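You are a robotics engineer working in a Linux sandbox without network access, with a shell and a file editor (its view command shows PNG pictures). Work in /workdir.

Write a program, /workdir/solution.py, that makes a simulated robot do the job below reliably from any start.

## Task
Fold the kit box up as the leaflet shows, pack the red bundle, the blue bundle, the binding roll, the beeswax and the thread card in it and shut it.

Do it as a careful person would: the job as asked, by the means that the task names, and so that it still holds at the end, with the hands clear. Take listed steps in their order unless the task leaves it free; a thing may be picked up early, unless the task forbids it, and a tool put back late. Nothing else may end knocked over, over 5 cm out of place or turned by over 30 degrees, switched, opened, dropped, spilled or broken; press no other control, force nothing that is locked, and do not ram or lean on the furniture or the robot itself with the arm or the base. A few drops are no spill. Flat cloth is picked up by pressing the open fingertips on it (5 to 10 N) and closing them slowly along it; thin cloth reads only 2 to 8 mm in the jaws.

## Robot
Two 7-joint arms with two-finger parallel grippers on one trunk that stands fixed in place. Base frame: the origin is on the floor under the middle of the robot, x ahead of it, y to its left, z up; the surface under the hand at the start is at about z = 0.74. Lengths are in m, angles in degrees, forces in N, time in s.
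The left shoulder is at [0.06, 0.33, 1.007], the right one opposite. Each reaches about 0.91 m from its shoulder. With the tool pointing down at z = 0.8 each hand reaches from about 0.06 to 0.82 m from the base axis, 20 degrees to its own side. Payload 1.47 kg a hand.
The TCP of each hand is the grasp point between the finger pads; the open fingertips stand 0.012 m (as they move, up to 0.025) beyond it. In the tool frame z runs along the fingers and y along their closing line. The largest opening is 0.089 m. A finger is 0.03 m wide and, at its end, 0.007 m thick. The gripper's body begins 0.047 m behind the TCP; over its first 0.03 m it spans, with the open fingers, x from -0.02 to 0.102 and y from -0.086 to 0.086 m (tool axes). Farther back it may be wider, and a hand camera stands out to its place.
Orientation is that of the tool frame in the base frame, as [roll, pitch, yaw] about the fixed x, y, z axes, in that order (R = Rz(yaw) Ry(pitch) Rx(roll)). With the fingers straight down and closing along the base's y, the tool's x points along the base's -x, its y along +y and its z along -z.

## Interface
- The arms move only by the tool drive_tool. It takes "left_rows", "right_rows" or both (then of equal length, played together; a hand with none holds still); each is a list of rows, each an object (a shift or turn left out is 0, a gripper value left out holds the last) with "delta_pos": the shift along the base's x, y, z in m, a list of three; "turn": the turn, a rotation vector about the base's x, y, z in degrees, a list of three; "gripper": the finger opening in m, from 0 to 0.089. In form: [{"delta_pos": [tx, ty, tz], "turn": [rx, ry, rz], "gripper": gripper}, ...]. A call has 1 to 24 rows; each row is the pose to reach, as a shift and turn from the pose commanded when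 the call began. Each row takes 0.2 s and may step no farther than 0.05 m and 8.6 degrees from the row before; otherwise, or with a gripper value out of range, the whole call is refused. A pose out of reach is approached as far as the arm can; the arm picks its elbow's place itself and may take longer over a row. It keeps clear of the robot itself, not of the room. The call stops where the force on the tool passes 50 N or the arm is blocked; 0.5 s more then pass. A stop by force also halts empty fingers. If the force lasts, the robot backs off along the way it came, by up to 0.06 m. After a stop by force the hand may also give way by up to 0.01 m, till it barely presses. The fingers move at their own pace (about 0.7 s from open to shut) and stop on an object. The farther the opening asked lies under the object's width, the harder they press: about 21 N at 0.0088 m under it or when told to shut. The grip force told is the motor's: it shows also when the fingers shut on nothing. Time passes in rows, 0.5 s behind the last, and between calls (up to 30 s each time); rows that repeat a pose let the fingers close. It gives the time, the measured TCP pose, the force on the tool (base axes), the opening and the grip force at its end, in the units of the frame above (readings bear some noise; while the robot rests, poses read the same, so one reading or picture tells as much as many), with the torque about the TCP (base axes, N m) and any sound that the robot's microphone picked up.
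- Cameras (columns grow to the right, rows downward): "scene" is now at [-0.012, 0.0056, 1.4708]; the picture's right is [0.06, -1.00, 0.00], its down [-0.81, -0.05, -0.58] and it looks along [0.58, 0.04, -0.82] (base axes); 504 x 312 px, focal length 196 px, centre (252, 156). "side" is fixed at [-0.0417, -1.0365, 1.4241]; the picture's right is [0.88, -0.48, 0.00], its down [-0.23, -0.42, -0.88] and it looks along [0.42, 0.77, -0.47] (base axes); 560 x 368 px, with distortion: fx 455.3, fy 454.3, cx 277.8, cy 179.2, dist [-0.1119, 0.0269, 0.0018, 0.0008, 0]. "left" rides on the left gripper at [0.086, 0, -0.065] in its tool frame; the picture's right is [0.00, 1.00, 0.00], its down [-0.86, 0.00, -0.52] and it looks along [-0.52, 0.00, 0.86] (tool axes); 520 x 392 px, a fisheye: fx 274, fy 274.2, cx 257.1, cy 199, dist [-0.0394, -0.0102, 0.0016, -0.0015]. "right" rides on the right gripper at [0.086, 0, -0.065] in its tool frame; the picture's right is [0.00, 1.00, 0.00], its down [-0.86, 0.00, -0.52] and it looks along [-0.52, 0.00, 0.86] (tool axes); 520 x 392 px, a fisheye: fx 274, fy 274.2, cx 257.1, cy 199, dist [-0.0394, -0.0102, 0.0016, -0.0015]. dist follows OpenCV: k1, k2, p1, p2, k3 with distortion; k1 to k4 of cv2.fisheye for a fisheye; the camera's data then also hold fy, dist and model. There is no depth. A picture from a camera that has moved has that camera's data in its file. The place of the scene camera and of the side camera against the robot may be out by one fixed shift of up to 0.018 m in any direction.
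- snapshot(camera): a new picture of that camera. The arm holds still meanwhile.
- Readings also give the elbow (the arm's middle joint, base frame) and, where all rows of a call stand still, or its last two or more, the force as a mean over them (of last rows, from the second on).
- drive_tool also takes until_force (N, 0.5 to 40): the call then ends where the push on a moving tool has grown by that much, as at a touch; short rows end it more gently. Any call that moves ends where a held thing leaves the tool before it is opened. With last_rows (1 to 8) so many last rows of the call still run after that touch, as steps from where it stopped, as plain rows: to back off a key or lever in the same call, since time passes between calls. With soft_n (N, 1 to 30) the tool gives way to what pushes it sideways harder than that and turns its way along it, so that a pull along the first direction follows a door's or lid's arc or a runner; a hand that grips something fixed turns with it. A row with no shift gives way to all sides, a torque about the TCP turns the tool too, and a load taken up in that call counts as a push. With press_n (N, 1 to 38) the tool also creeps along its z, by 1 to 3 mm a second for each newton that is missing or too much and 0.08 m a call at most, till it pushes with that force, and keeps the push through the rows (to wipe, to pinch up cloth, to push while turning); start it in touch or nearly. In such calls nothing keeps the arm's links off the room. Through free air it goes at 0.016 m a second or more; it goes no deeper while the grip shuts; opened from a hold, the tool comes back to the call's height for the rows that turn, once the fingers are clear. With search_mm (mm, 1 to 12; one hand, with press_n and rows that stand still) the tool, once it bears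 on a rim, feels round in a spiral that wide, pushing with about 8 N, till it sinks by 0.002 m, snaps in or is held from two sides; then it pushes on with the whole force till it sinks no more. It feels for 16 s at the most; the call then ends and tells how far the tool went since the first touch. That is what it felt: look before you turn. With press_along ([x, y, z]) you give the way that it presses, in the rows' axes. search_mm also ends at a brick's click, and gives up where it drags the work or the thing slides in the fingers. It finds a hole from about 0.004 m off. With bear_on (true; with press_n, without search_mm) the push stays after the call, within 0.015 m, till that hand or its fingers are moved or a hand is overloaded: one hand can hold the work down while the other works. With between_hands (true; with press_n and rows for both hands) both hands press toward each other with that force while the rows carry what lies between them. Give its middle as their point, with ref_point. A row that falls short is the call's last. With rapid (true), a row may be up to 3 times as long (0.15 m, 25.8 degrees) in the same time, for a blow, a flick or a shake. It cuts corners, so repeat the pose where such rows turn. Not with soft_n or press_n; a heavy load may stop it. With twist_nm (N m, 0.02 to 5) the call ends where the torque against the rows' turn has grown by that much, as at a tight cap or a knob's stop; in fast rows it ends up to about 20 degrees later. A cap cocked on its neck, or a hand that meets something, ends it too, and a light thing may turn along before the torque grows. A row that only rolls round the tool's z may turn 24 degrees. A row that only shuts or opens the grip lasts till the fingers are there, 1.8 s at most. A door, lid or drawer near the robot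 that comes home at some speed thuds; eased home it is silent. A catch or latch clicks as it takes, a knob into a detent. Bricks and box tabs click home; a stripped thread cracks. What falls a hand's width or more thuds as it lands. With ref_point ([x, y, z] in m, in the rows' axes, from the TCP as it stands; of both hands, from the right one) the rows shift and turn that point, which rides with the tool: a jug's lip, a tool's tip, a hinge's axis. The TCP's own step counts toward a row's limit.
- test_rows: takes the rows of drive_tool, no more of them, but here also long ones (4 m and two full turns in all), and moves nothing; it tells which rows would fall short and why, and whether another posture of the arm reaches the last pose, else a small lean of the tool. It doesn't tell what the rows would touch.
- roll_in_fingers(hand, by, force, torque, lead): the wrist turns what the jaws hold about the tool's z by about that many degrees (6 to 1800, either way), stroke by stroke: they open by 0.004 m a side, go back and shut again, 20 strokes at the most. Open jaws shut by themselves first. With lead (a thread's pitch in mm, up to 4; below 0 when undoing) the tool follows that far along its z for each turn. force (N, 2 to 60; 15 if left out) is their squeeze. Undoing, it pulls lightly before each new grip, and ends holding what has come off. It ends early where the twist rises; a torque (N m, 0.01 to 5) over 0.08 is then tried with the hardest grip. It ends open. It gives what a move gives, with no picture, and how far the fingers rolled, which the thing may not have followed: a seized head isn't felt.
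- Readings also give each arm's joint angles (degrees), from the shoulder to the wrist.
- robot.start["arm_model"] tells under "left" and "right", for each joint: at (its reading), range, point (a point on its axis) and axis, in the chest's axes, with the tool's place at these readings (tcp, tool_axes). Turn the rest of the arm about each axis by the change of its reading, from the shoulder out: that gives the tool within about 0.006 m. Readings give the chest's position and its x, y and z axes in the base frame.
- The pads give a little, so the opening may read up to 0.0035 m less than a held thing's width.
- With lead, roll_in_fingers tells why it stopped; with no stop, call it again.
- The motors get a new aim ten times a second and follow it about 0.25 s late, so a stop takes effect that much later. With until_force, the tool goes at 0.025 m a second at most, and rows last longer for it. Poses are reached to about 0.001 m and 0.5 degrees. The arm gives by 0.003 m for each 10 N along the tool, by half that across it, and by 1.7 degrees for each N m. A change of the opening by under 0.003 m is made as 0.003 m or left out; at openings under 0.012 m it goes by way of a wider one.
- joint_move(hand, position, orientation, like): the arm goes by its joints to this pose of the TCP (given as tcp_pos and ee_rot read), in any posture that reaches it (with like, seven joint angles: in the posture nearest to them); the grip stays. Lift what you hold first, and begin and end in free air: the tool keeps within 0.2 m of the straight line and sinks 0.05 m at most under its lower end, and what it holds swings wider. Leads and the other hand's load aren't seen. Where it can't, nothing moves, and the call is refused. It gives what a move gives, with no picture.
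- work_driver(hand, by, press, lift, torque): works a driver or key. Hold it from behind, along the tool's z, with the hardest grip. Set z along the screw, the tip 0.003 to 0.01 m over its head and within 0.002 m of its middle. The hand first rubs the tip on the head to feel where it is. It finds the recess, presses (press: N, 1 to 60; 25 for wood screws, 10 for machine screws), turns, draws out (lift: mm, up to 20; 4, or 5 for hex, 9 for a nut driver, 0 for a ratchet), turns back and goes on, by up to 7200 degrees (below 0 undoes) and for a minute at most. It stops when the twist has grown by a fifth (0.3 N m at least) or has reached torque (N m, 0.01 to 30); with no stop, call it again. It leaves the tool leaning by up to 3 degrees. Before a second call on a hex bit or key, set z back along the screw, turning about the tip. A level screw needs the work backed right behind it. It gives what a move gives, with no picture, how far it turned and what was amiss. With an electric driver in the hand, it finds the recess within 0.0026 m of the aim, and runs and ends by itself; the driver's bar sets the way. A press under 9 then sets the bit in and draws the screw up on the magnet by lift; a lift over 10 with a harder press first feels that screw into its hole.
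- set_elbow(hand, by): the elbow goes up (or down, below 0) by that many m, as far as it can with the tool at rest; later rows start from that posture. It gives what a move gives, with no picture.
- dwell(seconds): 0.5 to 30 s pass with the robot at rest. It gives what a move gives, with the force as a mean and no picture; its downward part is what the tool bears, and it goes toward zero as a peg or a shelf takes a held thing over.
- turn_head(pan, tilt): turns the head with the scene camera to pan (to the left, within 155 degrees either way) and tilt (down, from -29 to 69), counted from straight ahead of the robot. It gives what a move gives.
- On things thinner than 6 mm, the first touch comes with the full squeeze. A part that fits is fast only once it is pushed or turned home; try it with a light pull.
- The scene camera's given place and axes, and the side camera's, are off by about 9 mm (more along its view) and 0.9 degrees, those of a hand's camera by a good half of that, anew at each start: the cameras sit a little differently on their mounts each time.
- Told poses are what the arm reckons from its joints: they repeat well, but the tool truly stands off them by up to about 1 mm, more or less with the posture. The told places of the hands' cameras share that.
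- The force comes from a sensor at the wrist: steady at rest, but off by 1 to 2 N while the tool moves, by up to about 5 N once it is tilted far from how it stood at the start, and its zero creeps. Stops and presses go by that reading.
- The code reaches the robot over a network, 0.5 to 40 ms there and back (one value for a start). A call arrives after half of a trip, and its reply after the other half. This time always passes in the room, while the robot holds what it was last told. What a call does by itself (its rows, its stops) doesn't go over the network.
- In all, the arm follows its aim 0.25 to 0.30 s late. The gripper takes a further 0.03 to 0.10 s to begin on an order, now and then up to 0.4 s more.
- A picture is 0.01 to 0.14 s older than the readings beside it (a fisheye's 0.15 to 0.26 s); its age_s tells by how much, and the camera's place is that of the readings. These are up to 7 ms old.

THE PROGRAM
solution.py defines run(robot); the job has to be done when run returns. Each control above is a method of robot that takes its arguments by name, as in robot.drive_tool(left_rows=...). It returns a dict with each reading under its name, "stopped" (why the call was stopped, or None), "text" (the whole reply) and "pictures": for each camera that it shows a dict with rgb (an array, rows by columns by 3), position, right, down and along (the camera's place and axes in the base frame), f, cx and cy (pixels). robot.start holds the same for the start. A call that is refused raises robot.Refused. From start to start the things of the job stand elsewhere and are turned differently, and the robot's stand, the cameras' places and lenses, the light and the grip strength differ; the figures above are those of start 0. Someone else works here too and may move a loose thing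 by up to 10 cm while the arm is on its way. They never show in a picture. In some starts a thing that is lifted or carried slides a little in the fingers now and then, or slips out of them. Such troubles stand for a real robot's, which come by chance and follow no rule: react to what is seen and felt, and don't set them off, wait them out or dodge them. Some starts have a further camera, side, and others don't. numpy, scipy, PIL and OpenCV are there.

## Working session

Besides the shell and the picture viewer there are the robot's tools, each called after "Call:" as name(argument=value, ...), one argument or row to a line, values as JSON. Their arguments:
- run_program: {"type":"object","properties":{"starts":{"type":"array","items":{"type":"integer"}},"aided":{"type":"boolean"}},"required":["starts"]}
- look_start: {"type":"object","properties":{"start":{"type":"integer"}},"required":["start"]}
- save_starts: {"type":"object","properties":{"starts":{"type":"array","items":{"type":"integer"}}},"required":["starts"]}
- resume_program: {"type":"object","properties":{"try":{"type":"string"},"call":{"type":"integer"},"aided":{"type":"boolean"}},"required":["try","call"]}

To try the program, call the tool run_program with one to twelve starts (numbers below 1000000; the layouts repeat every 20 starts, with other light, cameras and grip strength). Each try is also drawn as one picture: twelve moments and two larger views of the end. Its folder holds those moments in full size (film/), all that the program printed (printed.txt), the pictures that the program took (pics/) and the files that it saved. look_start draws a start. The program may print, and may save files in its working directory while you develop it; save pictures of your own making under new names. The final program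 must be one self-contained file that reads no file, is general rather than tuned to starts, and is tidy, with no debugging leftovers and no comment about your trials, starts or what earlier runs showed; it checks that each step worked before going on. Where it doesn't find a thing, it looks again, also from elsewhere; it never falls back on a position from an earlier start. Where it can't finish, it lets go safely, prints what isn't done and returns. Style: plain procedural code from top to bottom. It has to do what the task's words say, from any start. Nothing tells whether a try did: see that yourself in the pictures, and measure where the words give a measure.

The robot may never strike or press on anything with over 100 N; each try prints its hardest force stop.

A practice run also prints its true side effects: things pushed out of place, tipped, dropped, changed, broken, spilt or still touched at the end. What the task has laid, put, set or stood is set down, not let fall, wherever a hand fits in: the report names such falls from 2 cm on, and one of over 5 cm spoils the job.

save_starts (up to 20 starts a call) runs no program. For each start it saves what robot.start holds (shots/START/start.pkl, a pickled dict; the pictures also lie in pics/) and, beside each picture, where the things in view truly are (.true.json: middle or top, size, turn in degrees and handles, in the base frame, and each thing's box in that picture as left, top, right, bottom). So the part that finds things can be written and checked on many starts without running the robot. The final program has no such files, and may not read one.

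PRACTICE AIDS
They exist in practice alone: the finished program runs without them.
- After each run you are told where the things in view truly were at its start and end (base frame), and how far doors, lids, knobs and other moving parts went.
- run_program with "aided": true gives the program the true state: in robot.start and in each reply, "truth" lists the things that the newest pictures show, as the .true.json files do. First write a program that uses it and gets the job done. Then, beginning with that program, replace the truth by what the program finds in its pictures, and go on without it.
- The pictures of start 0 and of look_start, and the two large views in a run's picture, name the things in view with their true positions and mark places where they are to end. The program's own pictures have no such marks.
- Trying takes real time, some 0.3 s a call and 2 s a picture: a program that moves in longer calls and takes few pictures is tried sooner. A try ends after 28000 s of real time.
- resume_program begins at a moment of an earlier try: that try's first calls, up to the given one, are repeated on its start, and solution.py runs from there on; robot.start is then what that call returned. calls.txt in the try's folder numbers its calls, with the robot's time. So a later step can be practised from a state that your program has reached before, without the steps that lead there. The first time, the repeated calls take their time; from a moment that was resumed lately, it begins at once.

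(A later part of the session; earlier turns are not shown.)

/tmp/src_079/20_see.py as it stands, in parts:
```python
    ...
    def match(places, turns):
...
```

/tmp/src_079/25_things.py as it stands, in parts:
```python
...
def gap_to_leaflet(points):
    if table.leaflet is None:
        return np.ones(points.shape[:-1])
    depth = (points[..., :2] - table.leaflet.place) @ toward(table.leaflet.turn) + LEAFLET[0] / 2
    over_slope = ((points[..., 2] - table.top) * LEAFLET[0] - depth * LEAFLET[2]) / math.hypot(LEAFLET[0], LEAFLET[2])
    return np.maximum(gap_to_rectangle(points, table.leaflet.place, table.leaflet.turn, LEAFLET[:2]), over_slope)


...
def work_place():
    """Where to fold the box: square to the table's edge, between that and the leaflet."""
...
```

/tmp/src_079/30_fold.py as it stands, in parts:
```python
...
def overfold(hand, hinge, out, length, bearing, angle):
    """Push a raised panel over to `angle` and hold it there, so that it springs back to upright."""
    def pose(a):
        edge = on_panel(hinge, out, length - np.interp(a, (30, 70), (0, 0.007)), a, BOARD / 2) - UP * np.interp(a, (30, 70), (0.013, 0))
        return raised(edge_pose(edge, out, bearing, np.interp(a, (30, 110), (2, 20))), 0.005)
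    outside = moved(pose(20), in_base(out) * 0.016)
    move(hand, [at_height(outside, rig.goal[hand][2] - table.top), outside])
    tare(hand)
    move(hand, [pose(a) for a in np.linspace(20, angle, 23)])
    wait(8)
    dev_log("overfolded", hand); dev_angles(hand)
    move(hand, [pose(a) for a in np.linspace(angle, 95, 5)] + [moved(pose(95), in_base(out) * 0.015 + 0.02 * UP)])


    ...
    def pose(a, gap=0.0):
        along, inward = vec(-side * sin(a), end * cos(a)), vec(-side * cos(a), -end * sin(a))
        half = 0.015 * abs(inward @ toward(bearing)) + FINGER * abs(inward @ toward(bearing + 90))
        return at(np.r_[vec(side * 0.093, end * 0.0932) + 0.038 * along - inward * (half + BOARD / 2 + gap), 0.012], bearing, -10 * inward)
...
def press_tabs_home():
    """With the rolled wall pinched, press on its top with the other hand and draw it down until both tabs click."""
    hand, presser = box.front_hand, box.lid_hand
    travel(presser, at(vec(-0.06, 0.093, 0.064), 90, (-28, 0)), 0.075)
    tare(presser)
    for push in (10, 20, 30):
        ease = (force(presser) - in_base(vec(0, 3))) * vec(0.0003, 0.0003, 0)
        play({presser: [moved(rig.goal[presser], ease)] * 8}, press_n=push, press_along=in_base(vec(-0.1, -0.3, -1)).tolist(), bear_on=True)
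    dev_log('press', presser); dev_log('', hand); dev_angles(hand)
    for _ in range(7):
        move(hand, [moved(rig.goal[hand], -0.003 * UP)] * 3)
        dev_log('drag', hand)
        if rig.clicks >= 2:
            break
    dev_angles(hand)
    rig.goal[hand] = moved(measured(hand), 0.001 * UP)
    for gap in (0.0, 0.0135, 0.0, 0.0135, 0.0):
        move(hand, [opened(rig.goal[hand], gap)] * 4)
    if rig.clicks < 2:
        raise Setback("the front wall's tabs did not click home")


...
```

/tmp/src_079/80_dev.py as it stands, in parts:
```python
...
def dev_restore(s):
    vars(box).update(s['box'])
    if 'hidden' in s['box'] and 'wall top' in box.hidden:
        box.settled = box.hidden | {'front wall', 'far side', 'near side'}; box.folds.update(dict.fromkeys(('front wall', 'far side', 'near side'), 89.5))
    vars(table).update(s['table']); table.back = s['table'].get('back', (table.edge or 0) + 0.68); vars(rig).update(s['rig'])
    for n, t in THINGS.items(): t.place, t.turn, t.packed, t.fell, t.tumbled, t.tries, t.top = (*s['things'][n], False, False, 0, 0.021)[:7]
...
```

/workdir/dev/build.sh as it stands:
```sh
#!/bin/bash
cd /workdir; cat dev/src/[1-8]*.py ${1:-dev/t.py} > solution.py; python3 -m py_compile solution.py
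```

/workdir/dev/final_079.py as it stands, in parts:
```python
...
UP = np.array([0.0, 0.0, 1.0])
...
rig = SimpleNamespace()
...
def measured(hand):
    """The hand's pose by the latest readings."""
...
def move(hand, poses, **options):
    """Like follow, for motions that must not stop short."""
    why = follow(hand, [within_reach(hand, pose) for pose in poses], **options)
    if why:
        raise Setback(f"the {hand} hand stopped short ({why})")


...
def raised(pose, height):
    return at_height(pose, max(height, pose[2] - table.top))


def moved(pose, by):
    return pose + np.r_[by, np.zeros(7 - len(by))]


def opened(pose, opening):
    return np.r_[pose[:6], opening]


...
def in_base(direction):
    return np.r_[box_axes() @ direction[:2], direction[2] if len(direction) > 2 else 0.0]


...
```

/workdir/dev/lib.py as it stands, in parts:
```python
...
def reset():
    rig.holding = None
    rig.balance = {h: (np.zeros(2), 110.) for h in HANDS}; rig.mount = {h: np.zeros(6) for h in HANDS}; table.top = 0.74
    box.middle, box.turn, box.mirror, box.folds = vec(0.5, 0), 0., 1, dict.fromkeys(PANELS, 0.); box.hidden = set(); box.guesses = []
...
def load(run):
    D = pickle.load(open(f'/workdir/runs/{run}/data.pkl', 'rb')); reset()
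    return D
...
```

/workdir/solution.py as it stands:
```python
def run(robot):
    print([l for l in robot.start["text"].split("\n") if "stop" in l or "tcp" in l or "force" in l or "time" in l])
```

```bash
cd /workdir && python3 - <<'EOF'
p='dev/src/30_fold.py'; s=open(p).read()
for old,new in (("""    rig.goal[hand] = moved(measured(hand), 0.001 * UP)
    for gap in (0.0, 0.0135, 0.0, 0.0135, 0.0):
        move(hand, [opened(rig.goal[hand], gap)] * 4)
""","""    for gap in (0.0, 0.0135, 0.0, 0.0135, 0.0):
        move(hand, [opened(raised(rig.goal[hand], 0.012), gap)] * 4)
"""),("outside = moved(pose(20), in_base(out) * 0.016)","outside = moved(pose(20), in_base(out) * 0.01)")):
    assert s.count(old)==1; s=s.replace(old,new)
open(p,'w').write(s)
EOF
cp dev/final_079.py solution.py
for f in runs/0[5-7]*/log.txt; do if grep -q "slipped off" $f; then echo "== $f"; grep -B6 "slipped off" $f | grep -E "preload|lifted|slipped" | cut -c1-130; fi; done | head -120; grep -l "slipped off" runs/0[6-8]*/printed.txt
```

```text
== runs/066_start200/log.txt
   preload t=152.0 l [148.5  -4.8   0.1] F [ 7.1 -1.   6.3] 0.0 
   preload t=153.2 l [147.3  -4.3   0.2] F [14.9 -2.6  2.4] 0.0 
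   lifted t=155.4 l [107.8  -4.6  13. ] F [-0.2 -0.3  0.2] 0.0 
the far side: the finger slipped off the far side
   preload t=329.3 r [-143.9    6.    -0.1] F [-4.4 -0.3  6.5] 0.0 
   preload t=330.5 r [-143.2    6.    -0.2] F [-12.7  -1.5   9.8] 0.0 
   preload t=331.7 r [-139.9    5.1   -0.2] F [-12.3  -0.2   2.8] 0.0 
   preload t=332.8 r [-137.7    5.1   -0.2] F [-14.2  -1.3   3.7] 0.0 
   preload t=334.0 r [-137.4    5.1   -0.2] F [-16.4  -2.3   4.6] 0.0 
   lifted t=336.2 r [-123.3    4.2   23. ] F [ 0.2  0.4 -0. ] 0.0 
the near side: the finger slipped off the near side
== runs/066_start216/log.txt
   preload t=105.0 l [146.7  -5.    0.3] F [4.5 0.7 9.3] 0.0 
   preload t=106.2 l [145.3  -5.    0.3] F [13.9 -1.5  4.4] 0.0 
   preload t=107.2 l [144.7  -3.8   0.2] F [16.  -1.4  2.4] 0.0 
   lifted t=109.3 l [97.  -4.5 21.2] F [0.1 0.1 0.1] 0.0 
the far side: the finger slipped off the far side
== runs/070_start303/log.txt
   preload t=204.1 r [-145.9    5.4   -0.8] F [-4.7 -0.6  6.6] 0.0 
   preload t=205.3 r [-143.9    5.7   -1. ] F [-12.7  -1.5   9.4] 0.0 
   preload t=206.4 r [-142.1    4.8   -0.9] F [-13.3   0.5   3.1] 0.0 
   preload t=207.6 r [-139.9    4.6   -1. ] F [-14.8  -0.3   3.5] 0.0 
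   lifted t=209.8 r [-125.     3.6   21.6] F [-0.1  0.  -0. ] 0.0 
the near side: the finger slipped off the near side
== runs/070_start311/log.txt
   preload t=238.1 r [-144.3    5.4    0.3] F [-4.5 -0.4  5.9] 0.0 
   preload t=239.2 r [-143.5    5.5    0. ] F [-13.   -2.9   9.9] 0.0 
   preload t=240.3 r [-141.1    5.2    0. ] F [-12.6  -0.5   2.8] 0.0 
   preload t=241.4 r [-139.1    5.3    0.1] F [-14.3  -1.1   3.5] 0.0 
   preload t=242.5 r [-138.8    5.3    0.1] F [-16.   -1.6   4.3] 0.0 
   lifted t=244.6 r [-113.     4.1   23. ] F [-0.2  0.1  0.2] 0.0 
the near side: the finger slipped off the near side
== runs/074_start1004/log.txt
   preload t=245.3 r [-143.9    5.4    0.2] F [-4.2 -0.9  6.4] 0.0 
   preload t=246.4 r [-142.7    5.5    0.1] F [-12.4  -3.1   9.9] 0.0 
   preload t=247.6 r [-140.3    5.2    0.4] F [-12.4  -0.6   2.9] 0.0 
   preload t=248.7 r [-139.     5.2    0.2] F [-14.8  -1.2   3.6] 0.0 
   lifted t=250.9 r [-118.8    4.    22.8] F [ 0.1 -0.1  0.2] 0.0 
the near side: the finger slipped off the near side
== runs/074_start1008/log.txt
   preload t=248.4 r [-142.1    5.5    1.1] F [-3.3 -0.3  5.7] 0.0 
   preload t=249.6 r [-139.6    5.4    1.3] F [-11.1  -3.2   9.6] 0.0 
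   preload t=250.7 r [-137.6    5.6    1.1] F [-12.8  -1.8   3.9] 0.0 
   preload t=251.8 r [-136.6    5.7    1.2] F [-15.5  -1.7   4.6] 0.0 
   lifted t=254.0 r [-111.7    3.5   24.3] F [-0.2  0.  -0.1] 0.0 
the near side: the finger slipped off the near side
== runs/075_start1111/log.txt
   preload t=178.9 l [147.1  -3.9  -0.4] F [4.9 0.1 7.3] 0.0 
   preload t=180.1 l [145.   -3.3  -0. ] F [13.3 -1.4  3. ] 0.0 
   preload t=181.2 l [144.3  -3.1  -0.2] F [16.5 -2.1  1.7] 0.0 
   lifted t=182.2 l [144.1  -2.2  -0.1] F [-0.5 -0.1  0.1] 0.0 
the far side: the finger slipped off the far side
== runs/075_start1115/log.txt
   preload t=217.0 r [-143.7    5.8    0.5] F [-3.7 -0.3  5.7] 0.0 
   preload t=218.1 r [-142.7    5.9    0.3] F [-12.4  -2.3   9.5] 0.0 
   preload t=219.3 r [-140.7    5.5    0.6] F [-12.4  -1.    3.4] 0.0 
   preload t=220.4 r [-139.     5.3    0.8] F [-13.8  -0.3   3.1] 0.0 
   preload t=221.6 r [-138.3    5.3    0.8] F [-15.8  -1.8   4.3] 0.0 
   lifted t=223.8 r [-110.9    3.7   24. ] F [0.2 0.8 0.1] 0.0 
the near side: the finger slipped off the near side
runs/073_start1002/printed.txt
runs/073_start1008/printed.txt
runs/077_start2006/printed.txt
runs/077_start2007/printed.txt
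runs/077_start2008/printed.txt
runs/078_start2011/printed.txt
runs/078_start2015/printed.txt
runs/083_start3007/printed.txt
runs/083_start3059/printed.txt
```

```bash
cd /workdir && cat > dev/pries.py <<'EOF'
import glob, re, sys, numpy as np
rows = []
for f in sorted(glob.glob('/workdir/runs/' + sys.argv[1] + '/log.txt')):
    step = None; pre = []
    L = open(f).read().split('\n')
    for i, l in enumerate(L):
        m = re.match(r'(\d+) (.*) t=', l)
        if m: step = m[2]
        m = re.match(r'\s+(preload|lifted) t=(\S+) (\w) \[(.*?)\] F \[(.*?)\]', l)
        if m:
            p = np.array(m[4].split(), float); F = np.array(m[5].split(), float)
            if m[1] == 'preload': pre.append((p, F))
            else:
                ok = not any('slipped off' in x for x in L[i + 1:i + 3])
                rows.append((step, f.split('/')[3], ok, pre, p, F)); pre = []
for step in sys.argv[2:]:
    print(step)
    for s, run, ok, pre, p, F in sorted((r for r in rows if r[0] == step), key=lambda r: (r[2], int(r[1].split('start')[1]) % 20)):
        k = 1 if 'front' in step or 'flap' in step else 0
        print(' ', 'ok  ' if ok else 'SLIP', run.ljust(15), len(pre), 'u', pre[-1][0][k], 'z', pre[-1][0][2], 'P', pre[-1][1][k], 'N', pre[-1][1][2], '| lifted', p[k], p[2], F)
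EOF
python3 dev/pries.py '0[67][046785]*' 'the near side' | head -70
```

```text
the near side
  SLIP 066_start200    5 u -137.4 z -0.2 P -16.4 N 4.6 | lifted -123.3 23.0 [ 0.2  0.4 -0. ]
  SLIP 070_start303    4 u -139.9 z -1.0 P -14.8 N 3.5 | lifted -125.0 21.6 [-0.1  0.  -0. ]
  SLIP 074_start1004   4 u -139.0 z 0.2 P -14.8 N 3.6 | lifted -118.8 22.8 [ 0.1 -0.1  0.2]
  SLIP 074_start1008   4 u -136.6 z 1.2 P -15.5 N 4.6 | lifted -111.7 24.3 [-0.2  0.  -0.1]
  SLIP 070_start311    5 u -138.8 z 0.1 P -16.0 N 4.3 | lifted -113.0 23.0 [-0.2  0.1  0.2]
  SLIP 075_start1115   5 u -138.3 z 0.8 P -15.8 N 4.3 | lifted -110.9 24.0 [0.2 0.8 0.1]
  ok   066_start200    4 u -140.1 z -0.1 P -15.9 N 4.6 | lifted -135.1 19.0 [-15.5  -2.3   0.3]
  ok   066_start201    5 u -135.7 z 0.1 P -15.5 N 4.7 | lifted -138.5 19.7 [-15.2  -0.4   1. ]
  ok   066_start202    4 u -138.0 z 0.5 P -14.7 N 4.2 | lifted -137.8 19.5 [-15.8  -2.9   0.6]
  ok   070_start303    5 u -138.5 z -0.7 P -15.4 N 3.1 | lifted -137.3 19.1 [-15.3  -2.5   1.2]
  ok   070_start304    6 u -136.5 z 0.4 P -16.2 N 3.9 | lifted -138.0 20.1 [-15.1  -1.    1.3]
  ok   074_start1004   5 u -137.7 z 0.4 P -16.7 N 4.8 | lifted -137.3 19.9 [-16.1  -1.    0.6]
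  ok   066_start205    4 u -138.8 z 0.2 P -15.5 N 4.6 | lifted -136.5 18.8 [-15.5  -2.7   0.4]
  ok   070_start305    5 u -137.8 z 0.7 P -15.7 N 4.8 | lifted -137.7 19.7 [-15.1  -1.4   0.5]
  ok   070_start306    5 u -135.8 z 0.7 P -15.2 N 3.5 | lifted -138.2 20.6 [-15.1  -1.7   0.8]
  ok   070_start307    5 u -138.2 z -0.2 P -15.6 N 2.6 | lifted -136.3 18.6 [-14.1  -1.4   0. ]
  ok   066_start208    4 u -137.2 z 0.4 P -15.0 N 4.1 | lifted -137.8 19.8 [-15.4  -1.4   0.8]
  ok   074_start1008   6 u -134.8 z 1.2 P -15.9 N 4.6 | lifted -137.6 21.5 [-16.   -2.2   1.4]
  ok   066_start209    5 u -138.0 z 0.1 P -15.6 N 4.0 | lifted -137.1 19.6 [-14.5  -2.4   0.5]
  ok   070_start310    5 u -136.9 z -0.2 P -16.2 N 4.6 | lifted -137.8 19.6 [-15.3  -1.5   1. ]
  ok   075_start1110   5 u -135.7 z 0.4 P -15.2 N 3.0 | lifted -137.5 19.3 [-15.9  -1.6   1.1]
  ok   070_start311    6 u -136.4 z 0.1 P -15.2 N 2.6 | lifted -138.2 18.2 [-15.7  -2.6   0.5]
  ok   075_start1111   5 u -137.6 z 0.2 P -16.6 N 5.4 | lifted -137.8 19.3 [-16.   -2.6   0.8]
  ok   066_start212    5 u -138.3 z 1.3 P -16.0 N 4.6 | lifted -136.9 20.4 [-13.9  -1.7  -0. ]
  ok   070_start312    5 u -138.1 z -0.4 P -15.7 N 4.4 | lifted -136.6 18.1 [-14.7  -1.4   0.2]
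  ok   075_start1112   5 u -136.2 z -0.1 P -15.2 N 3.7 | lifted -138.3 18.4 [-15.3  -1.6   0.7]
  ok   070_start313    5 u -133.3 z 1.4 P -15.7 N 2.8 | lifted -139.4 19.7 [-15.6  -2.1  -0.3]
  ok   075_start1113   4 u -137.8 z 0.5 P -15.2 N 4.9 | lifted -136.4 19.5 [-14.7  -1.2   0.3]
  ok   066_start214    5 u -138.5 z -0.2 P -15.5 N 4.5 | lifted -136.7 18.6 [-13.7  -1.1   0.1]
  ok   075_start1114   5 u -136.5 z -0.8 P -14.5 N 2.9 | lifted -138.0 18.0 [-15.4  -1.4   0.1]
  ok   070_start315    4 u -138.0 z -0.0 P -14.5 N 3.9 | lifted -137.8 18.8 [-15.4  -1.4   0.6]
  ok   075_start1115   5 u -136.7 z 0.5 P -16.2 N 4.6 | lifted -137.3 19.8 [-15.2  -2.1   0.6]
  ok   066_start216    5 u -136.9 z 0.2 P -15.0 N 3.0 | lifted -138.1 19.2 [-15.6  -2.3   1.1]
  ok   070_start316    5 u -138.2 z -0.7 P -15.6 N 2.8 | lifted -138.2 18.8 [-15.   -1.7   0.5]
  ok   075_start1116   5 u -137.5 z 0.0 P -15.4 N 3.3 | lifted -136.8 19.5 [-15.3  -1.7   0.8]
  ok   066_start217    4 u -139.7 z -0.1 P -15.5 N 4.5 | lifted -136.8 19.5 [-15.7  -2.3   1.2]
  ok   070_start317    4 u -137.9 z 0.2 P -15.0 N 4.1 | lifted -137.3 19.1 [-15.1  -2.1  -0. ]
  ok   075_start1117   4 u -139.5 z 0.0 P -14.5 N 3.4 | lifted -135.8 18.4 [-13.4  -0.8  -0.8]
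  ok   066_start218    5 u -137.8 z -0.5 P -16.8 N 4.6 | lifted -137.6 19.1 [-16.   -2.5   1.5]
  ok   075_start1118   5 u -137.6 z -0.0 P -16.2 N 4.4 | lifted -136.6 19.9 [-13.7  -0.7   0. ]
  ok   066_start219    5 u -136.9 z -0.2 P -16.0 N 3.9 | lifted -137.4 19.5 [-16.4  -3.2   1.7]
  ok   075_start1119   5 u -138.7 z -0.8 P -16.0 N 4.1 | lifted -138.8 18.1 [-16.1  -1.9   1.1]
```

```bash
cd /workdir && cat dev/t.py && cp /tmp/t_dev.py dev/t.py && bash dev/build.sh && tail -5 solution.py
```

```text
def run(robot): DEV_TROUBLES[0] = 8; dev_run(robot)
def dev_trouble():
    print('      at', [f'{f.name}:{f.lineno}' for f in traceback.extract_tb(__import__('sys').exc_info()[2])][1:], rig.reading['time'])
    DEV_TROUBLES[0] -= 1
    if DEV_TROUBLES[0] < 0: raise RuntimeError('enough')
def run(robot): DEV_TROUBLES[0] = 8; dev_run(robot)
```

Call:
run_program(
  starts=[3007,1111,2019],
  aided=true,
)

```text
start 3007: the program ran to its end; ended at 1055 s after 704 calls; force stops 0; side effects: none; picture: runs/090_start3007/film.png
truly, at the start (base frame, m): kit box middle [0.529, 0.083, 0.741], turned 175.0 degrees; red bundle middle [0.501, 0.399, 0.749], turned -146.0 degrees; kit box inside top [0.529, 0.082, 0.743], turned 175.0 degrees; blue bundle middle [0.635, 0.437, 0.749], turned 118.0 degrees; binding roll middle [0.395, -0.362, 0.75], turned 82.0 degrees; beeswax middle [0.474, -0.441, 0.749], turned 81.0 degrees; thread card middle [0.532, -0.327, 0.748], turned 94.0 degrees; kit box right front ear middle [0.425, 0.215, 0.741], turned to -0.0 degrees (shut 90.0, open 0.0); kit box right side middle [0.414, 0.093, 0.741], turned to 0.0 degrees (shut 90.0, open 0.0); kit box front wall middle [0.54, 0.204, 0.741], turned to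 -0.0 degrees (shut 90.0, open 0.0); kit box wall top middle [0.542, 0.231, 0.741], turned to -0.0 degrees (shut 90.0, open 0.0); kit box right lid wing middle [0.403, -0.146, 0.741], turned to 0.0 degrees (shut 90.0, open 0.0); kit box inner wall middle [0.545, 0.258, 0.741], turned to 0.0 degrees (shut 90.0, open 0.0); kit box lid flap middle [0.499, -0.263, 0.741], turned to 0.0 degrees (shut 90.0, open 0.0); kit box lid middle [0.509, -0.152, 0.741], turned to 0.0 degrees (shut 90.0, open 0.0); kit box right back ear middle [0.404, -0.026, 0.741], turned to 0.0 degrees (shut 90.0, open 0.0)
truly, at the end (base frame, m): kit box middle [0.501, 0.083, 0.741], turned -178.0 degrees; red bundle middle [0.548, 0.041, 0.752], turned 93.0 degrees; kit box inside top [0.502, 0.081, 0.743], turned -178.0 degrees; blue bundle middle [0.469, 0.075, 0.752], turned -177.0 degrees; binding roll middle [0.463, 0.017, 0.753], turned 174.0 degrees; beeswax middle [0.458, 0.132, 0.752], turned 153.0 degrees; thread card middle [0.541, 0.127, 0.751], turned -177.0 degrees; kit box lid middle [0.502, 0.076, 0.789], turned to 92.2 degrees (shut 90.0, open 0.0); kit box wall top middle [0.497, 0.176, 0.79], turned to 86.4 degrees (shut 90.0, open 0.0); kit box left lid wing middle [0.589, 0.083, 0.771], turned to 87.7 degrees (shut 90.0, open 0.0); kit box left side middle [0.593, 0.087, 0.766], turned to 89.2 degrees (shut 90.0, open 0.0); kit box lid flap middle [0.498, 0.168, 0.77], turned to 87.5 degrees (shut 90.0, open 0.0); kit box left back ear middle [0.57, -0.008, 0.766], turned to 89.7 degrees (shut 90.0, open 0.0); kit box left front ear middle [0.56, 0.179, 0.766], turned to 89.6 degrees (shut 90.0, open 0.0); kit box inner wall middle [0.498, 0.172, 0.766], turned to 92.7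 degrees (shut 90.0, open 0.0); kit box back wall middle [0.506, -0.015, 0.766], turned to 87.9 degrees (shut 90.0, open 0.0)
truly, parts that move: kit box right front ear turns from 90 (shut) to 0 (open) degrees: -0 at the start, -13.3 to 153.5 on the way, 89.6 at the end; kit box right side turns from 90 (shut) to 0 (open) degrees: 0 at the start, 0 to 140.9 on the way, 89.2 at the end; kit box front wall turns from 90 (shut) to 0 (open) degrees: -0 at the start, -0 to 90.6 on the way, 89.4 at the end; kit box wall top turns from 90 (shut) to 0 (open) degrees: -0 at the start, -0.1 to 87.8 on the way, 86.4 at the end; kit box right lid wing turns from 90 (shut) to 0 (open) degrees: 0 at the start, 0 to 148.3 on the way, 87.8 at the end; kit box inner wall turns from 90 (shut) to 0 (open) degrees: 0 at the start, 0 to 124.5 on the way, 92.7 at the end; kit box lid flap turns from 90 (shut) to 0 (open) degrees: 0 at the start, 0 to 128.7 on the way, 87.5 at the end; kit box lid turns from 90 (shut) to 0 (open) degrees: 0 at the start, -3.2 to 92.2 on the way, 92.2 at the end

start 1111: the program ran to its end; ended at 1073 s after 704 calls; force stops 0; side effects: none; picture: runs/090_start1111/film.png
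truly, at the start (base frame, m): kit box middle [0.431, 0.145, 0.741], turned -169.0 degrees; red bundle middle [0.456, 0.516, 0.749], turned 104.0 degrees; kit box inside top [0.431, 0.144, 0.743], turned -169.0 degrees; blue bundle middle [0.575, 0.35, 0.749], turned -24.0 degrees; binding roll middle [0.317, -0.363, 0.75], turned -162.0 degrees; beeswax middle [0.518, -0.34, 0.749], turned -38.0 degrees; thread card middle [0.301, -0.201, 0.748], turned -11.0 degrees; kit box front wall middle [0.408, 0.264, 0.741], turned to -0.0 degrees (shut 90.0, open 0.0); kit box wall top middle [0.403, 0.291, 0.741], turned to -0.0 degrees (shut 90.0, open 0.0); kit box inner wall middle [0.398, 0.318, 0.741], turned to 0.0 degrees (shut 90.0, open 0.0); kit box left front ear middle [0.521, 0.287, 0.741], turned to -0.0 degrees (shut 90.0, open 0.0); kit box lid middle [0.474, -0.087, 0.741], turned to 0.0 degrees (shut 90.0, open 0.0); kit box lid flap middle [0.495, -0.196, 0.741], turned to 0.0 degrees (shut 90.0, open 0.0); kit box right lid wing middle [0.371, -0.109, 0.741], turned to 0.0 degrees (shut 90.0, open 0.0); kit box left side middle [0.544, 0.167, 0.741], turned to 0.0 degrees (shut 90.0, open 0.0); kit box right front ear middle [0.294, 0.244, 0.741], turned to -0.0 degrees (shut 90.0, open 0.0)
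truly, at the end (base frame, m): kit box middle [0.478, 0.083, 0.741], turned -177.0 degrees; red bundle middle [0.526, 0.046, 0.752], turned 93.0 degrees; kit box inside top [0.478, 0.082, 0.743], turned -177.0 degrees; blue bundle middle [0.447, 0.074, 0.752], turned 4.0 degrees; binding roll middle [0.441, 0.021, 0.753], turned -69.0 degrees; beeswax middle [0.434, 0.134, 0.752], turned 33.0 degrees; thread card middle [0.519, 0.13, 0.751], turned 3.0 degrees; kit box lid middle [0.479, 0.076, 0.79], turned to 92.4 degrees (shut 90.0, open 0.0); kit box left lid wing middle [0.566, 0.085, 0.771], turned to 87.6 degrees (shut 90.0, open 0.0); kit box wall top middle [0.473, 0.177, 0.79], turned to 86.5 degrees (shut 90.0, open 0.0); kit box left side middle [0.57, 0.089, 0.766], turned to 89.2 degrees (shut 90.0, open 0.0); kit box lid flap middle [0.473, 0.169, 0.771], turned to 87.2 degrees (shut 90.0, open 0.0); kit box left back ear middle [0.548, -0.006, 0.766], turned to 89.4 degrees (shut 90.0, open 0.0); kit box left front ear middle [0.536, 0.18, 0.766], turned to 89.6 degrees (shut 90.0, open 0.0); kit box inner wall middle [0.473, 0.173, 0.766], turned to 92.6 degrees (shut 90.0, open 0.0); kit box back wall middle [0.484, -0.014, 0.766], turned to 87.3 degrees (shut 90.0, open 0.0)
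truly, parts that move: kit box front wall turns from 90 (shut) to 0 (open) degrees: -0 at the start, -0 to 91.2 on the way, 89.4 at the end; kit box wall top turns from 90 (shut) to 0 (open) degrees: -0 at the start, -0.1 to 87.9 on the way, 86.5 at the end; kit box inner wall turns from 90 (shut) to 0 (open) degrees: 0 at the start, 0 to 124.7 on the way, 92.6 at the end; kit box left front ear turns from 90 (shut) to 0 (open) degrees: -0 at the start, -13.3 to 152.7 on the way, 89.6 at the end; kit box lid turns from 90 (shut) to 0 (open) degrees: 0 at the start, 0 to 92.4 on the way, 92.4 at the end; kit box lid flap turns from 90 (shut) to 0 (open) degrees: 0 at the start, 0 to 126.1 on the way, 87.2 at the end; kit box right lid wing turns from 90 (shut) to 0 (open) degrees: 0 at the start, 0 to 152.8 on the way, 90 at the end; kit box left side turns from 90 (shut) to 0 (open) degrees: 0 at the start, 0 to 140.9 on the way, 89.2 at the end

start 2019: the program ran to its end; ended at 996 s after 651 calls; force stops 0; side effects: none; picture: runs/090_start2019/film.png
truly, at the start (base frame, m): kit box middle [0.585, 0.078, 0.741], turned 170.0 degrees; red bundle middle [0.511, 0.478, 0.749], turned -170.0 degrees; kit box inside top [0.584, 0.076, 0.743], turned 170.0 degrees; blue bundle middle [0.49, 0.378, 0.749], turned -106.0 degrees; binding roll middle [0.438, -0.379, 0.75], turned 27.0 degrees; beeswax middle [0.752, -0.296, 0.749], turned 17.0 degrees; thread card middle [0.741, -0.16, 0.748], turned -177.0 degrees; kit box right front ear middle [0.492, 0.218, 0.741], turned to -0.0 degrees (shut 90.0, open 0.0); kit box right side middle [0.471, 0.098, 0.741], turned to 0.0 degrees (shut 90.0, open 0.0); kit box wall top middle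 [0.61, 0.224, 0.741], turned to -0.0 degrees (shut 90.0, open 0.0); kit box front wall middle [0.605, 0.197, 0.741], turned to -0.0 degrees (shut 90.0, open 0.0); kit box inner wall middle [0.615, 0.25, 0.741], turned to 0.0 degrees (shut 90.0, open 0.0); kit box right lid wing middle [0.439, -0.14, 0.741], turned to 0.0 degrees (shut 90.0, open 0.0); kit box lid middle [0.544, -0.155, 0.741], turned to 0.0 degrees (shut 90.0, open 0.0); kit box lid flap middle [0.525, -0.264, 0.741], turned to 0.0 degrees (shut 90.0, open 0.0); kit box right back ear middle [0.45, -0.021, 0.741], turned to 0.0 degrees (shut 90.0, open 0.0)
truly, at the end (base frame, m): kit box middle [0.545, 0.078, 0.741], turned -180.0 degrees; red bundle middle [0.59, 0.035, 0.752], turned 90.0 degrees; kit box inside top [0.545, 0.076, 0.743], turned -180.0 degrees; blue bundle middle [0.516, 0.07, 0.752], turned 0.0 degrees; binding roll middle [0.507, 0.017, 0.753], turned 116.0 degrees; beeswax middle [0.507, 0.131, 0.752], turned 90.0 degrees; thread card middle [0.589, 0.122, 0.751], turned 179.0 degrees; kit box lid middle [0.545, 0.07, 0.792], turned to 91.2 degrees (shut 90.0, open 0.0); kit box left lid wing middle [0.633, 0.075, 0.773], turned to 87.6 degrees (shut 90.0, open 0.0); kit box wall top middle [0.545, 0.171, 0.79], turned to 85.8 degrees (shut 90.0, open 0.0); kit box left side middle [0.637, 0.078, 0.766], turned to 89.1 degrees (shut 90.0, open 0.0); kit box lid flap middle [0.545, 0.163, 0.775], turned to 88.1 degrees (shut 90.0, open 0.0); kit box left back ear middle [0.611, -0.015, 0.766], turned to 89.4 degrees (shut 90.0, open 0.0); kit box left front ear middle [0.607, 0.172, 0.766], turned to 89.6 degrees (shut 90.0, open 0.0); kit box inner wall middle [0.545, 0.167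, 0.766], turned to 93.4 degrees (shut 90.0, open 0.0); kit box back wall middle [0.546, -0.02, 0.766], turned to 87.2 degrees (shut 90.0, open 0.0)
truly, parts that move: kit box right front ear turns from 90 (shut) to 0 (open) degrees: -0 at the start, -12.3 to 154.7 on the way, 89.6 at the end; kit box right side turns from 90 (shut) to 0 (open) degrees: 0 at the start, 0 to 140.4 on the way, 89.1 at the end; kit box wall top turns from 90 (shut) to 0 (open) degrees: -0 at the start, -0.1 to 87.4 on the way, 85.8 at the end; kit box front wall turns from 90 (shut) to 0 (open) degrees: -0 at the start, -0 to 90.8 on the way, 89.4 at the end; kit box inner wall turns from 90 (shut) to 0 (open) degrees: 0 at the start, 0 to 124.9 on the way, 93.4 at the end; kit box right lid wing turns from 90 (shut) to 0 (open) degrees: 0 at the start, 0 to 146.7 on the way, 87.6 at the end; kit box lid turns from 90 (shut) to 0 (open) degrees: 0 at the start, -3.1 to 91.2 on the way, 91.2 at the end; kit box lid flap turns from 90 (shut) to 0 (open) degrees: 0 at the start, 0 to 119.1 on the way, 88.1 at the end
```

```bash
cd /workdir && python3 dev/final.py && cp solution.py dev/final_091.py && for r in 090_start3007 090_start1111 090_start2019; do echo == $r; grep -E "drag|seated|LEAFLET|^the |^pack|^shut|!!" runs/$r/log.txt | cut -c1-150; done; sed -n '/shutting the lid/,$p' runs/090_start2019/log.txt | cut -c1-220; sed -n '/shutting the lid/,$p' runs/090_start1111/log.txt | cut -c1-220
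```

```text
unused globals set()
undefined set()
lines 1612 longest 148
== 090_start3007
the near side: the finger slipped off the near side
   !! 177.4 stopped in row 3 (left hand): the held thing left the tool; the commanded pose is now the measured o []
   !! 223.1 stopped in row 6 (left hand): the held thing left the tool; the commanded pose is now the measured o []
   !! 225.1 stopped in row 2 (left hand): the held thing left the tool; the commanded pose is now the measured o []
   drag t=487.0 l [41.5 94.1 23.1] F [-0.9  2.   9.1] 0.0092 
   drag t=488.1 l [41.7 94.1 22.4] F [-3.2  2.8 13.7] 0.0092 
   drag t=489.3 l [41.6 94.  20.9] F [-4.6  3.4 16.9] 0.0095 heard: click, click
   seated t=499.2 l [40.  93.8 12.6] F [-0.3 -0.   0. ] 0.0304 
   !! LEAFLET 562.1 [0.768, -0.073, 0.873] [0.77, -0.073, 0.873]
== 090_start1111
   !! 128.5 stopped in row 5 (right hand): the held thing left the tool; the commanded pose is now the measured  []
   !! 134.8 stopped in row 2 (right hand): the held thing left the tool; the commanded pose is now the measured  []
   !! 150.2 stopped in row 2 (left hand): the held thing left the tool; the commanded pose is now the measured o []
   !! 457.0 stopped in row 10 (left hand): the held thing left the tool; the commanded pose is now the measured  []
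   drag t=480.3 l [41.  92.8 22.7] F [-4.   2.1 11.2] 0.0091 
   drag t=481.5 l [41.  92.8 22.7] F [-6.8  2.  17.3] 0.0091 
   drag t=482.7 l [40.9 92.9 22.5] F [-9.6  3.1 23.1] 0.0091 
   drag t=483.8 l [41.1 92.9 20.7] F [-8.2  2.8 23.9] 0.0095 heard: click, click
   seated t=493.9 l [40.8 93.3 12.4] F [ 0.8 -0.1  0. ] 0.0304 
   !! 1044.9 stopped in row 3 (right hand): the held thing left the tool; the commanded pose is now the measured  []
== 090_start2019
   !! 86.9 stopped in row 2 (left hand): the held thing left the tool; the commanded pose is now the measured o []
   !! 103.7 stopped in row 2 (left hand): the held thing left the tool; the commanded pose is now the measured o []
   drag t=422.0 l [42.1 94.8 21.8] F [1.9 2.6 4.7] 0.0092 
   drag t=423.1 l [41.8 94.8 20.1] F [0.6 2.9 7.5] 0.0095 heard: click, click
   seated t=433.2 l [39.6 94.4 16.1] F [ 0.5 -0.1 -0.5] 0.0295 
   !! 967.2 stopped in row 3 (right hand): the held thing left the tool; the commanded pose is now the measured  []
16 shutting the lid t=872.9 real=1437
   fit#87 244/11 0.78px at [0.545 0.076] 0.3 err [1.1 1.3] -0.7  
   grip t=889.7 r [  -0.3 -328.4   15. ] F [-0.2 -2.9  0.8] 0.0032 
   raise t=905.9 r [ -1.1 -86.1 241.1] F [-0.7 -1.  -6.9] 0.0032 
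      true {'flap': 29.7, 'back wall': 86.5} 
   lowered t=908.8 r [  -0.7 -221.   200.6] F [-1.3  3.4 -5. ] 0.0032 
      true {'flap': 64.6, 'lid': 2.4} BOX [ 1. -3.]
   fit#91 918/1 0.50px at [0.546 0.076] 0.0 err [1.9 1.4] 0.0 bw=32(34) l=2(-1) f=55(58) fw=86(85) nw=86(87) {'flap': 57.5, 'lid': -0.8, 'back wall': 34.5}
   fit#93 439/0 0.56px at [0.545 0.075] 0.2 err [1.1 0.2] 0.2  
   pinned t=941.2 l [ 0.9 90.7 51.4] F [-3.6  1.3 11.1] 0.0 
   shut t=951.8 r [ -0.1 -84.1  72.1] F [ 0.4 -0.2  2.5] 0.0707 
      true {'lid': 44.1, 'back wall': 90.5, 'near back ear': 90.0, 'far back ear': 90.0} 
   shut 160 t=955.7 r [  0.3 -64.1  53.9] F [ 0.3 -0.1  2.4] 0.0707 
      true {'lid': 64.2} BOX [-0.  7.]
   tuck t=962.6 l [ 1.5 78.6 91.7] F [0.1 6.6 1.6] 0.0 
       t=962.6 r [  0.8 -67.8  53.2] F [-0.8 -4.9  0.6] 0.0715 
      true {'flap': 119.1, 'lid': 72.2, 'back wall': 84.8} 
   down t=965.8 l [ 1.3 86.1 52.5] F [-1.4  4.7  3.5] 0.0 
       t=965.8 r [  0.7 -66.3  47.8] F [-1.7 -4.3  1.8] 0.0715 
      true {'flap': 113.6, 'lid': 82.8, 'back wall': 86.4} 
   !! 967.2 stopped in row 3 (right hand): the held thing left the tool; the commanded pose is now the measured  []
   shut t=980.8 r [  0.4 -65.6  42.5] F [-0.6  0.7  0.8] 0.07 
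      true {'flap': 88.1, 'lid': 91.2} 
   fit#97 1167/4 0.50px at [0.547 0.079] -0.1 err [2.2 1.2] -0.1 bw=86(87) l=91(91) {'far wing': 87.6}
end 995.5 real=1656
16 shutting the lid t=954.1 real=1548
   fit#90 407/15 0.50px at [0.476 0.079] 3.3 err [0.4 1.2] 0.3  
   grip t=968.3 r [   1.1 -328.8   17. ] F [ 0.3 -3.4  1.5] 0.0027 
   raise t=984.1 r [  1.3 -86.7 244.2] F [ 3.7 -0.9  2.7] 0.003 
      true {'flap': 31.7, 'back wall': 79.1} 
   lowered t=987.1 r [   0.4 -222.9  202.9] F [ 1.5 -2.   3.2] 0.003 
      true {'flap': 67.0, 'lid': 8.6} 
   fit#94 1172/1 0.50px at [0.477 0.08 ] 2.9 err [0.8 1.3] -0.1 bw=28(30) l=3(2) f=48(60) fw=85(86) nw=91(91) {'flap': 60.0, 'lid': 2.1, 'back wall': 29.6}
   fit#96 741/7 0.51px at [0.477 0.079] 2.9 err [0.6 0.5] -0.1  
   pinned t=1018.9 l [ 1.1 89.5 51.8] F [-3.9  1.8 12.1] 0.0 
   shut t=1029.6 r [ -0.1 -83.9  72. ] F [ 0.2 -0.8  2.2] 0.0699 
      true {'front wall': 90.5, 'lid': 46.8, 'back wall': 90.5, 'far back ear': 90.0} 
   shut 160 t=1033.6 r [  0.9 -64.4  53.9] F [-0.2 -0.6  2.5] 0.0703 
      true {'wall top': 86.5, 'front wall': 89.4, 'lid': 66.6} BOX [2. 5.]
   tuck t=1040.5 l [ 2.  79.4 91. ] F [0.1 9.8 2.7] 0.0 
       t=1040.5 r [  1.9 -69.   52.7] F [-1.  -8.   1.2] 0.0714 
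      true {'flap': 126.1, 'lid': 73.9, 'back wall': 85.0} 
   down t=1043.8 l [ 0.7 86.  51.7] F [-1.3  5.5  4.9] 0.0 
       t=1043.8 r [  1.6 -66.   47. ] F [-0.7 -4.5  2.9] 0.0711 
      true {'flap': 123.7, 'lid': 84.1, 'back wall': 86.5} 
   !! 1044.9 stopped in row 3 (right hand): the held thing left the tool; the commanded pose is now the measured  []
   shut t=1058.6 r [  0.6 -65.4  42.6] F [-0.4 -0.2  1.9] 0.0699 
      true {'flap': 87.2, 'lid': 92.3} BOX [2. 3.]
   fit#100 1312/3 0.51px at [0.479 0.086] 3.1 err [0.8 2.5] 0.1 bw=86(87) l=91(92) {'far wing': 87.6}
end 1073.2 real=1776
```

```bash
cd /workdir && grep -E "^[0-9]+ |leaflet|LEAFLET|fit#" runs/090_start3007/log.txt | cut -c1-120 | head -50; sed -n '/^6 the far wing/,/^7 /p' runs/090_start3007/log.txt | cut -c1-150; grep -h "leaflet namespace" runs/0[4-7]*/log.txt | awk '{print $NF}' | sort | uniq -c | tr '\n' ' '
```

```text
0 finding the blank t=0.0 real=0
   fit#9 1509/0 0.50px at [0.529 0.083] -4.7 err [ 0.1 -0.4] 0.3  
   leaflet namespace(place=array([ 0.7704, -0.0754]), turn=-2.0) 0.324
1 the far side t=30.9 real=45
   fit#12 247/0 0.52px at [0.529 0.083] -4.7 err [-0.5  0. ] 0.3  
   fit#14 255/0 0.50px at [0.485 0.086] 0.2 err [-0.7 -0.7] 0.2  
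   fit#16 263/0 0.71px at [0.485 0.085] 0.2 err [-0.7 -1.8] 0.2  
   fit#20 558/1 0.51px at [0.482 0.086] 1.2 err [-1.8 -1.3] 0.2 fs=84(83) ffe=-2(-1) fbe=-1(-1) {'far back ear': -0.7, '
2 the near side t=142.6 real=223
   fit#22 209/0 0.53px at [0.483 0.087] 1.2 err [-1.1  0.3] 0.2  
   fit#26 379/0 0.26px at [0.489 0.087] 2.3 err [-0.4 -1.8] 0.3 fs=84(83) ffe=-1(-1) fbe=-2(-1) ns=3(0) 
   fit#30 644/2 0.50px at [0.487 0.087] 2.6 err [-1.9 -1.6] 0.6 fs=84(83) ffe=-2(-1) fbe=-1(-1) 
   fit#32 243/0 0.98px at [0.488 0.088] 2.6 err [-0.9 -0.9] 0.6  
   fit#34 260/0 0.51px at [0.493 0.086] 1.0 err [-0.6 -1. ] 0.0 fs=82(83) ffe=-1(-1) fbe=-1(-1) 
   fit#36 201/0 0.54px at [0.493 0.087] 1.1 err [-1.   0.1] 0.1  
   fit#40 631/0 0.50px at [0.497 0.086] 2.3 err [-0.9 -1.7] 0.3 fs=84(83) ffe=-1(-1) fbe=-1(-1) ns=84(83) nfe=-1(-1) nbe
3 the back ears t=291.8 real=478
   fit#42 273/0 0.50px at [0.498 0.087] 2.4 err [-0.4 -1.1] 0.4  
   fit#46 761/2 0.50px at [0.497 0.087] 2.3 err [-0.7 -0.7] 0.3 fs=82(80) ffe=-1(-1) ns=81(81) nfe=-2(-1) {'near back ea
4 the front ears t=354.3 real=582
   fit#48 212/0 0.51px at [0.5   0.088] 2.5 err [1.5 0.3] 0.5  
   fit#52 723/1 0.50px at [0.498 0.087] 2.4 err [-1.4 -0.8] 0.4 fs=82(80) ns=82(81) {'near front ear': 89.6, 'far front 
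5 the front wall t=419.3 real=705
   fit#54 252/0 0.52px at [0.5   0.087] 2.6 err [ 0.5 -1. ] 0.6  
   fit#55 111/0 0.51px at [0.501 0.087] 2.8 err [ 0.  -0.6] 0.8  {'inner wall': 26.0, 'wall top': 3.4}
   fit#59 764/0 0.50px at [0.497 0.078] 3.2 err [-1.   0.2] 0.2  
6 the far wing t=515.3 real=914
   fit#61 281/0 0.76px at [0.495 0.078] 3.4 err [-2.7 -0.5] 0.4  
   !! LEAFLET 562.1 [0.768, -0.073, 0.873] [0.77, -0.073, 0.873]
   fit#65 735/0 0.50px at [0.498 0.078] 2.6 err [-1.5  0.4] 0.6 fw=87(86) {'far wing': 85.5}
7 the near wing t=578.0 real=1021
   fit#67 286/0 0.75px at [0.497 0.078] 2.6 err [-1.8 -0.5] 0.6  
   fit#71 720/0 0.50px at [0.498 0.08 ] 2.9 err [-0.8  0.6] -0.1 fw=86(86) nw=88(148) 
8 the flap t=642.8 real=1121
   fit#73 271/0 0.50px at [0.498 0.079] 2.7 err [-1.  -0.5] -0.3  {'near wing': 87.9}
   fit#77 742/0 0.49px at [0.499 0.081] 2.6 err [-1.1  0.8] 0.6 f=56(60) fw=86(86) nw=88(88) {'flap': 59.9}
9 the back wall t=701.9 real=1213
   fit#79 315/17 0.53px at [0.498 0.081] 2.7 err [-1.7  0.8] 0.7  
   fit#83 991/0 0.50px at [0.499 0.081] 2.7 err [-1.  -0.3] 0.7 bw=0(3) l=0(-3) f=57(60) fw=86(86) nw=88(88) {'flap': 59
10 packing the red bundle t=768.5 real=1327
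   fit#85 154/0 0.50px at [0.498 0.082] 2.5 err [-1.6  1.8] 0.5  
11 packing the blue bundle t=803.8 real=1368
   fit#87 173/0 0.50px at [0.499 0.082] 2.6 err [-1.3  1.5] 0.6  
12 packing the binding roll t=831.7 real=1405
   fit#89 119/2 0.52px at [0.502 0.079] 2.5 err [ 0.7 -0.8] 0.5  
13 packing the beeswax t=863.2 real=1442
   fit#91 135/1 0.76px at [0.502 0.08 ] 2.6 err [ 1.  -0.5] 0.6  
14 packing the thread card t=893.8 real=1476
   fit#93 138/0 0.51px at [0.502 0.079] 2.7 err [ 1.3 -1. ] 0.7  
15 checking the contents t=923.1 real=1511
6 the far wing t=515.3 real=914
   fit#61 281/0 0.76px at [0.495 0.078] 3.4 err [-2.7 -0.5] 0.4  
   preload t=539.4 r [ 135.4 -240.3   -0.2] F [8.  0.3 5.7] 0.0 
   preload t=540.5 r [ 134.7 -240.6   -0. ] F [15.3  1.1  2.2] 0.0 
   lifted t=542.6 r [ 126.5 -241.6   13.7] F [16.4  0.5 -0.7] 0.0 
   pried t=545.0 r [ 108.  -241.4   35.2] F [ 8.7 -0.8  5.3] 0.0 
   overfolded t=562.1 r [  67.  -239.4   16.1] F [ 2.  -0.7  4. ] 0.0 
   !! LEAFLET 562.1 [0.768, -0.073, 0.873] [0.77, -0.073, 0.873]
      true {'far wing': 145.0} BOX [ 1. -4.]
   fit#65 735/0 0.50px at [0.498 0.078] 2.6 err [-1.5  0.4] 0.6 fw=87(86) {'far wing': 85.5}
7 the near wing t=578.0 real=1021
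      1 0.236       1 0.252       1 0.276       4 0.324       1 0.328       2 0.376 
```

```bash
cd /workdir && cat > /tmp/room.py <<'EOF'
import glob, pickle, numpy as np
exec(open('/workdir/dev/lib.py').read())
seen = set()
for f in sorted(glob.glob('/workdir/runs/0[679]*/data.pkl'), reverse=True):
    s = int(f.split('start')[-1].split('/')[0])
    if s % 20 in seen and s % 20 not in (7, 16, 8): continue
    D = pickle.load(open(f, 'rb'))
    if 'kit box leaflet' not in D['truth'] or len(D['marks']) < 8: continue
    seen.add(s % 20); reset(); out = []
    true = [t for d in D['data'] for t in d['truth'] or [] if t['name'] == 'kit box leaflet'][0]
    for m in D['marks']:
        if m['k'] in (2, 3, 7):
            dev_restore(copy.deepcopy(m['state'])); est = gap_to_leaflet(at(vec(0, -0.24, 0), 0)[:3]); tgt = work_place()
            table.leaflet = SimpleNamespace(place=vec(*true['centre'][:2]), turn=true['yaw'] + 90)
            out.append(f"k{m['k']} x={box.middle[0]:.3f} tgt={tgt[0]:.3f} turn={box.turn:.1f} est={est:.3f} true={gap_to_leaflet(at(vec(0, -0.24, 0), 0)[:3]):.3f}")
    print(s % 20, s, f'edge={table.edge:.3f}', out[-1], '|', out[0][:22])
EOF
python3 /tmp/room.py | sort -n
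```

```text
7 3007 edge=0.324 k7 x=0.498 tgt=0.496 turn=2.6 est=0.162 true=0.160 | k2 x=0.482 tgt=0.496 t
11 1111 edge=0.252 k7 x=0.474 tgt=0.470 turn=3.1 est=0.241 true=0.237 | k2 x=0.470 tgt=0.470 t
19 2019 edge=0.376 k7 x=0.543 tgt=0.548 turn=0.4 est=0.330 true=0.324 | k2 x=0.540 tgt=0.548 tTraceback (most recent call last):
  File "/tmp/room.py", line 16, in <module>
    print(s % 20, s, f'edge={table.edge:.3f}', out[-1], '|', out[0][:22])
                                               ~~~^^^^
IndexError: list index out of range
```

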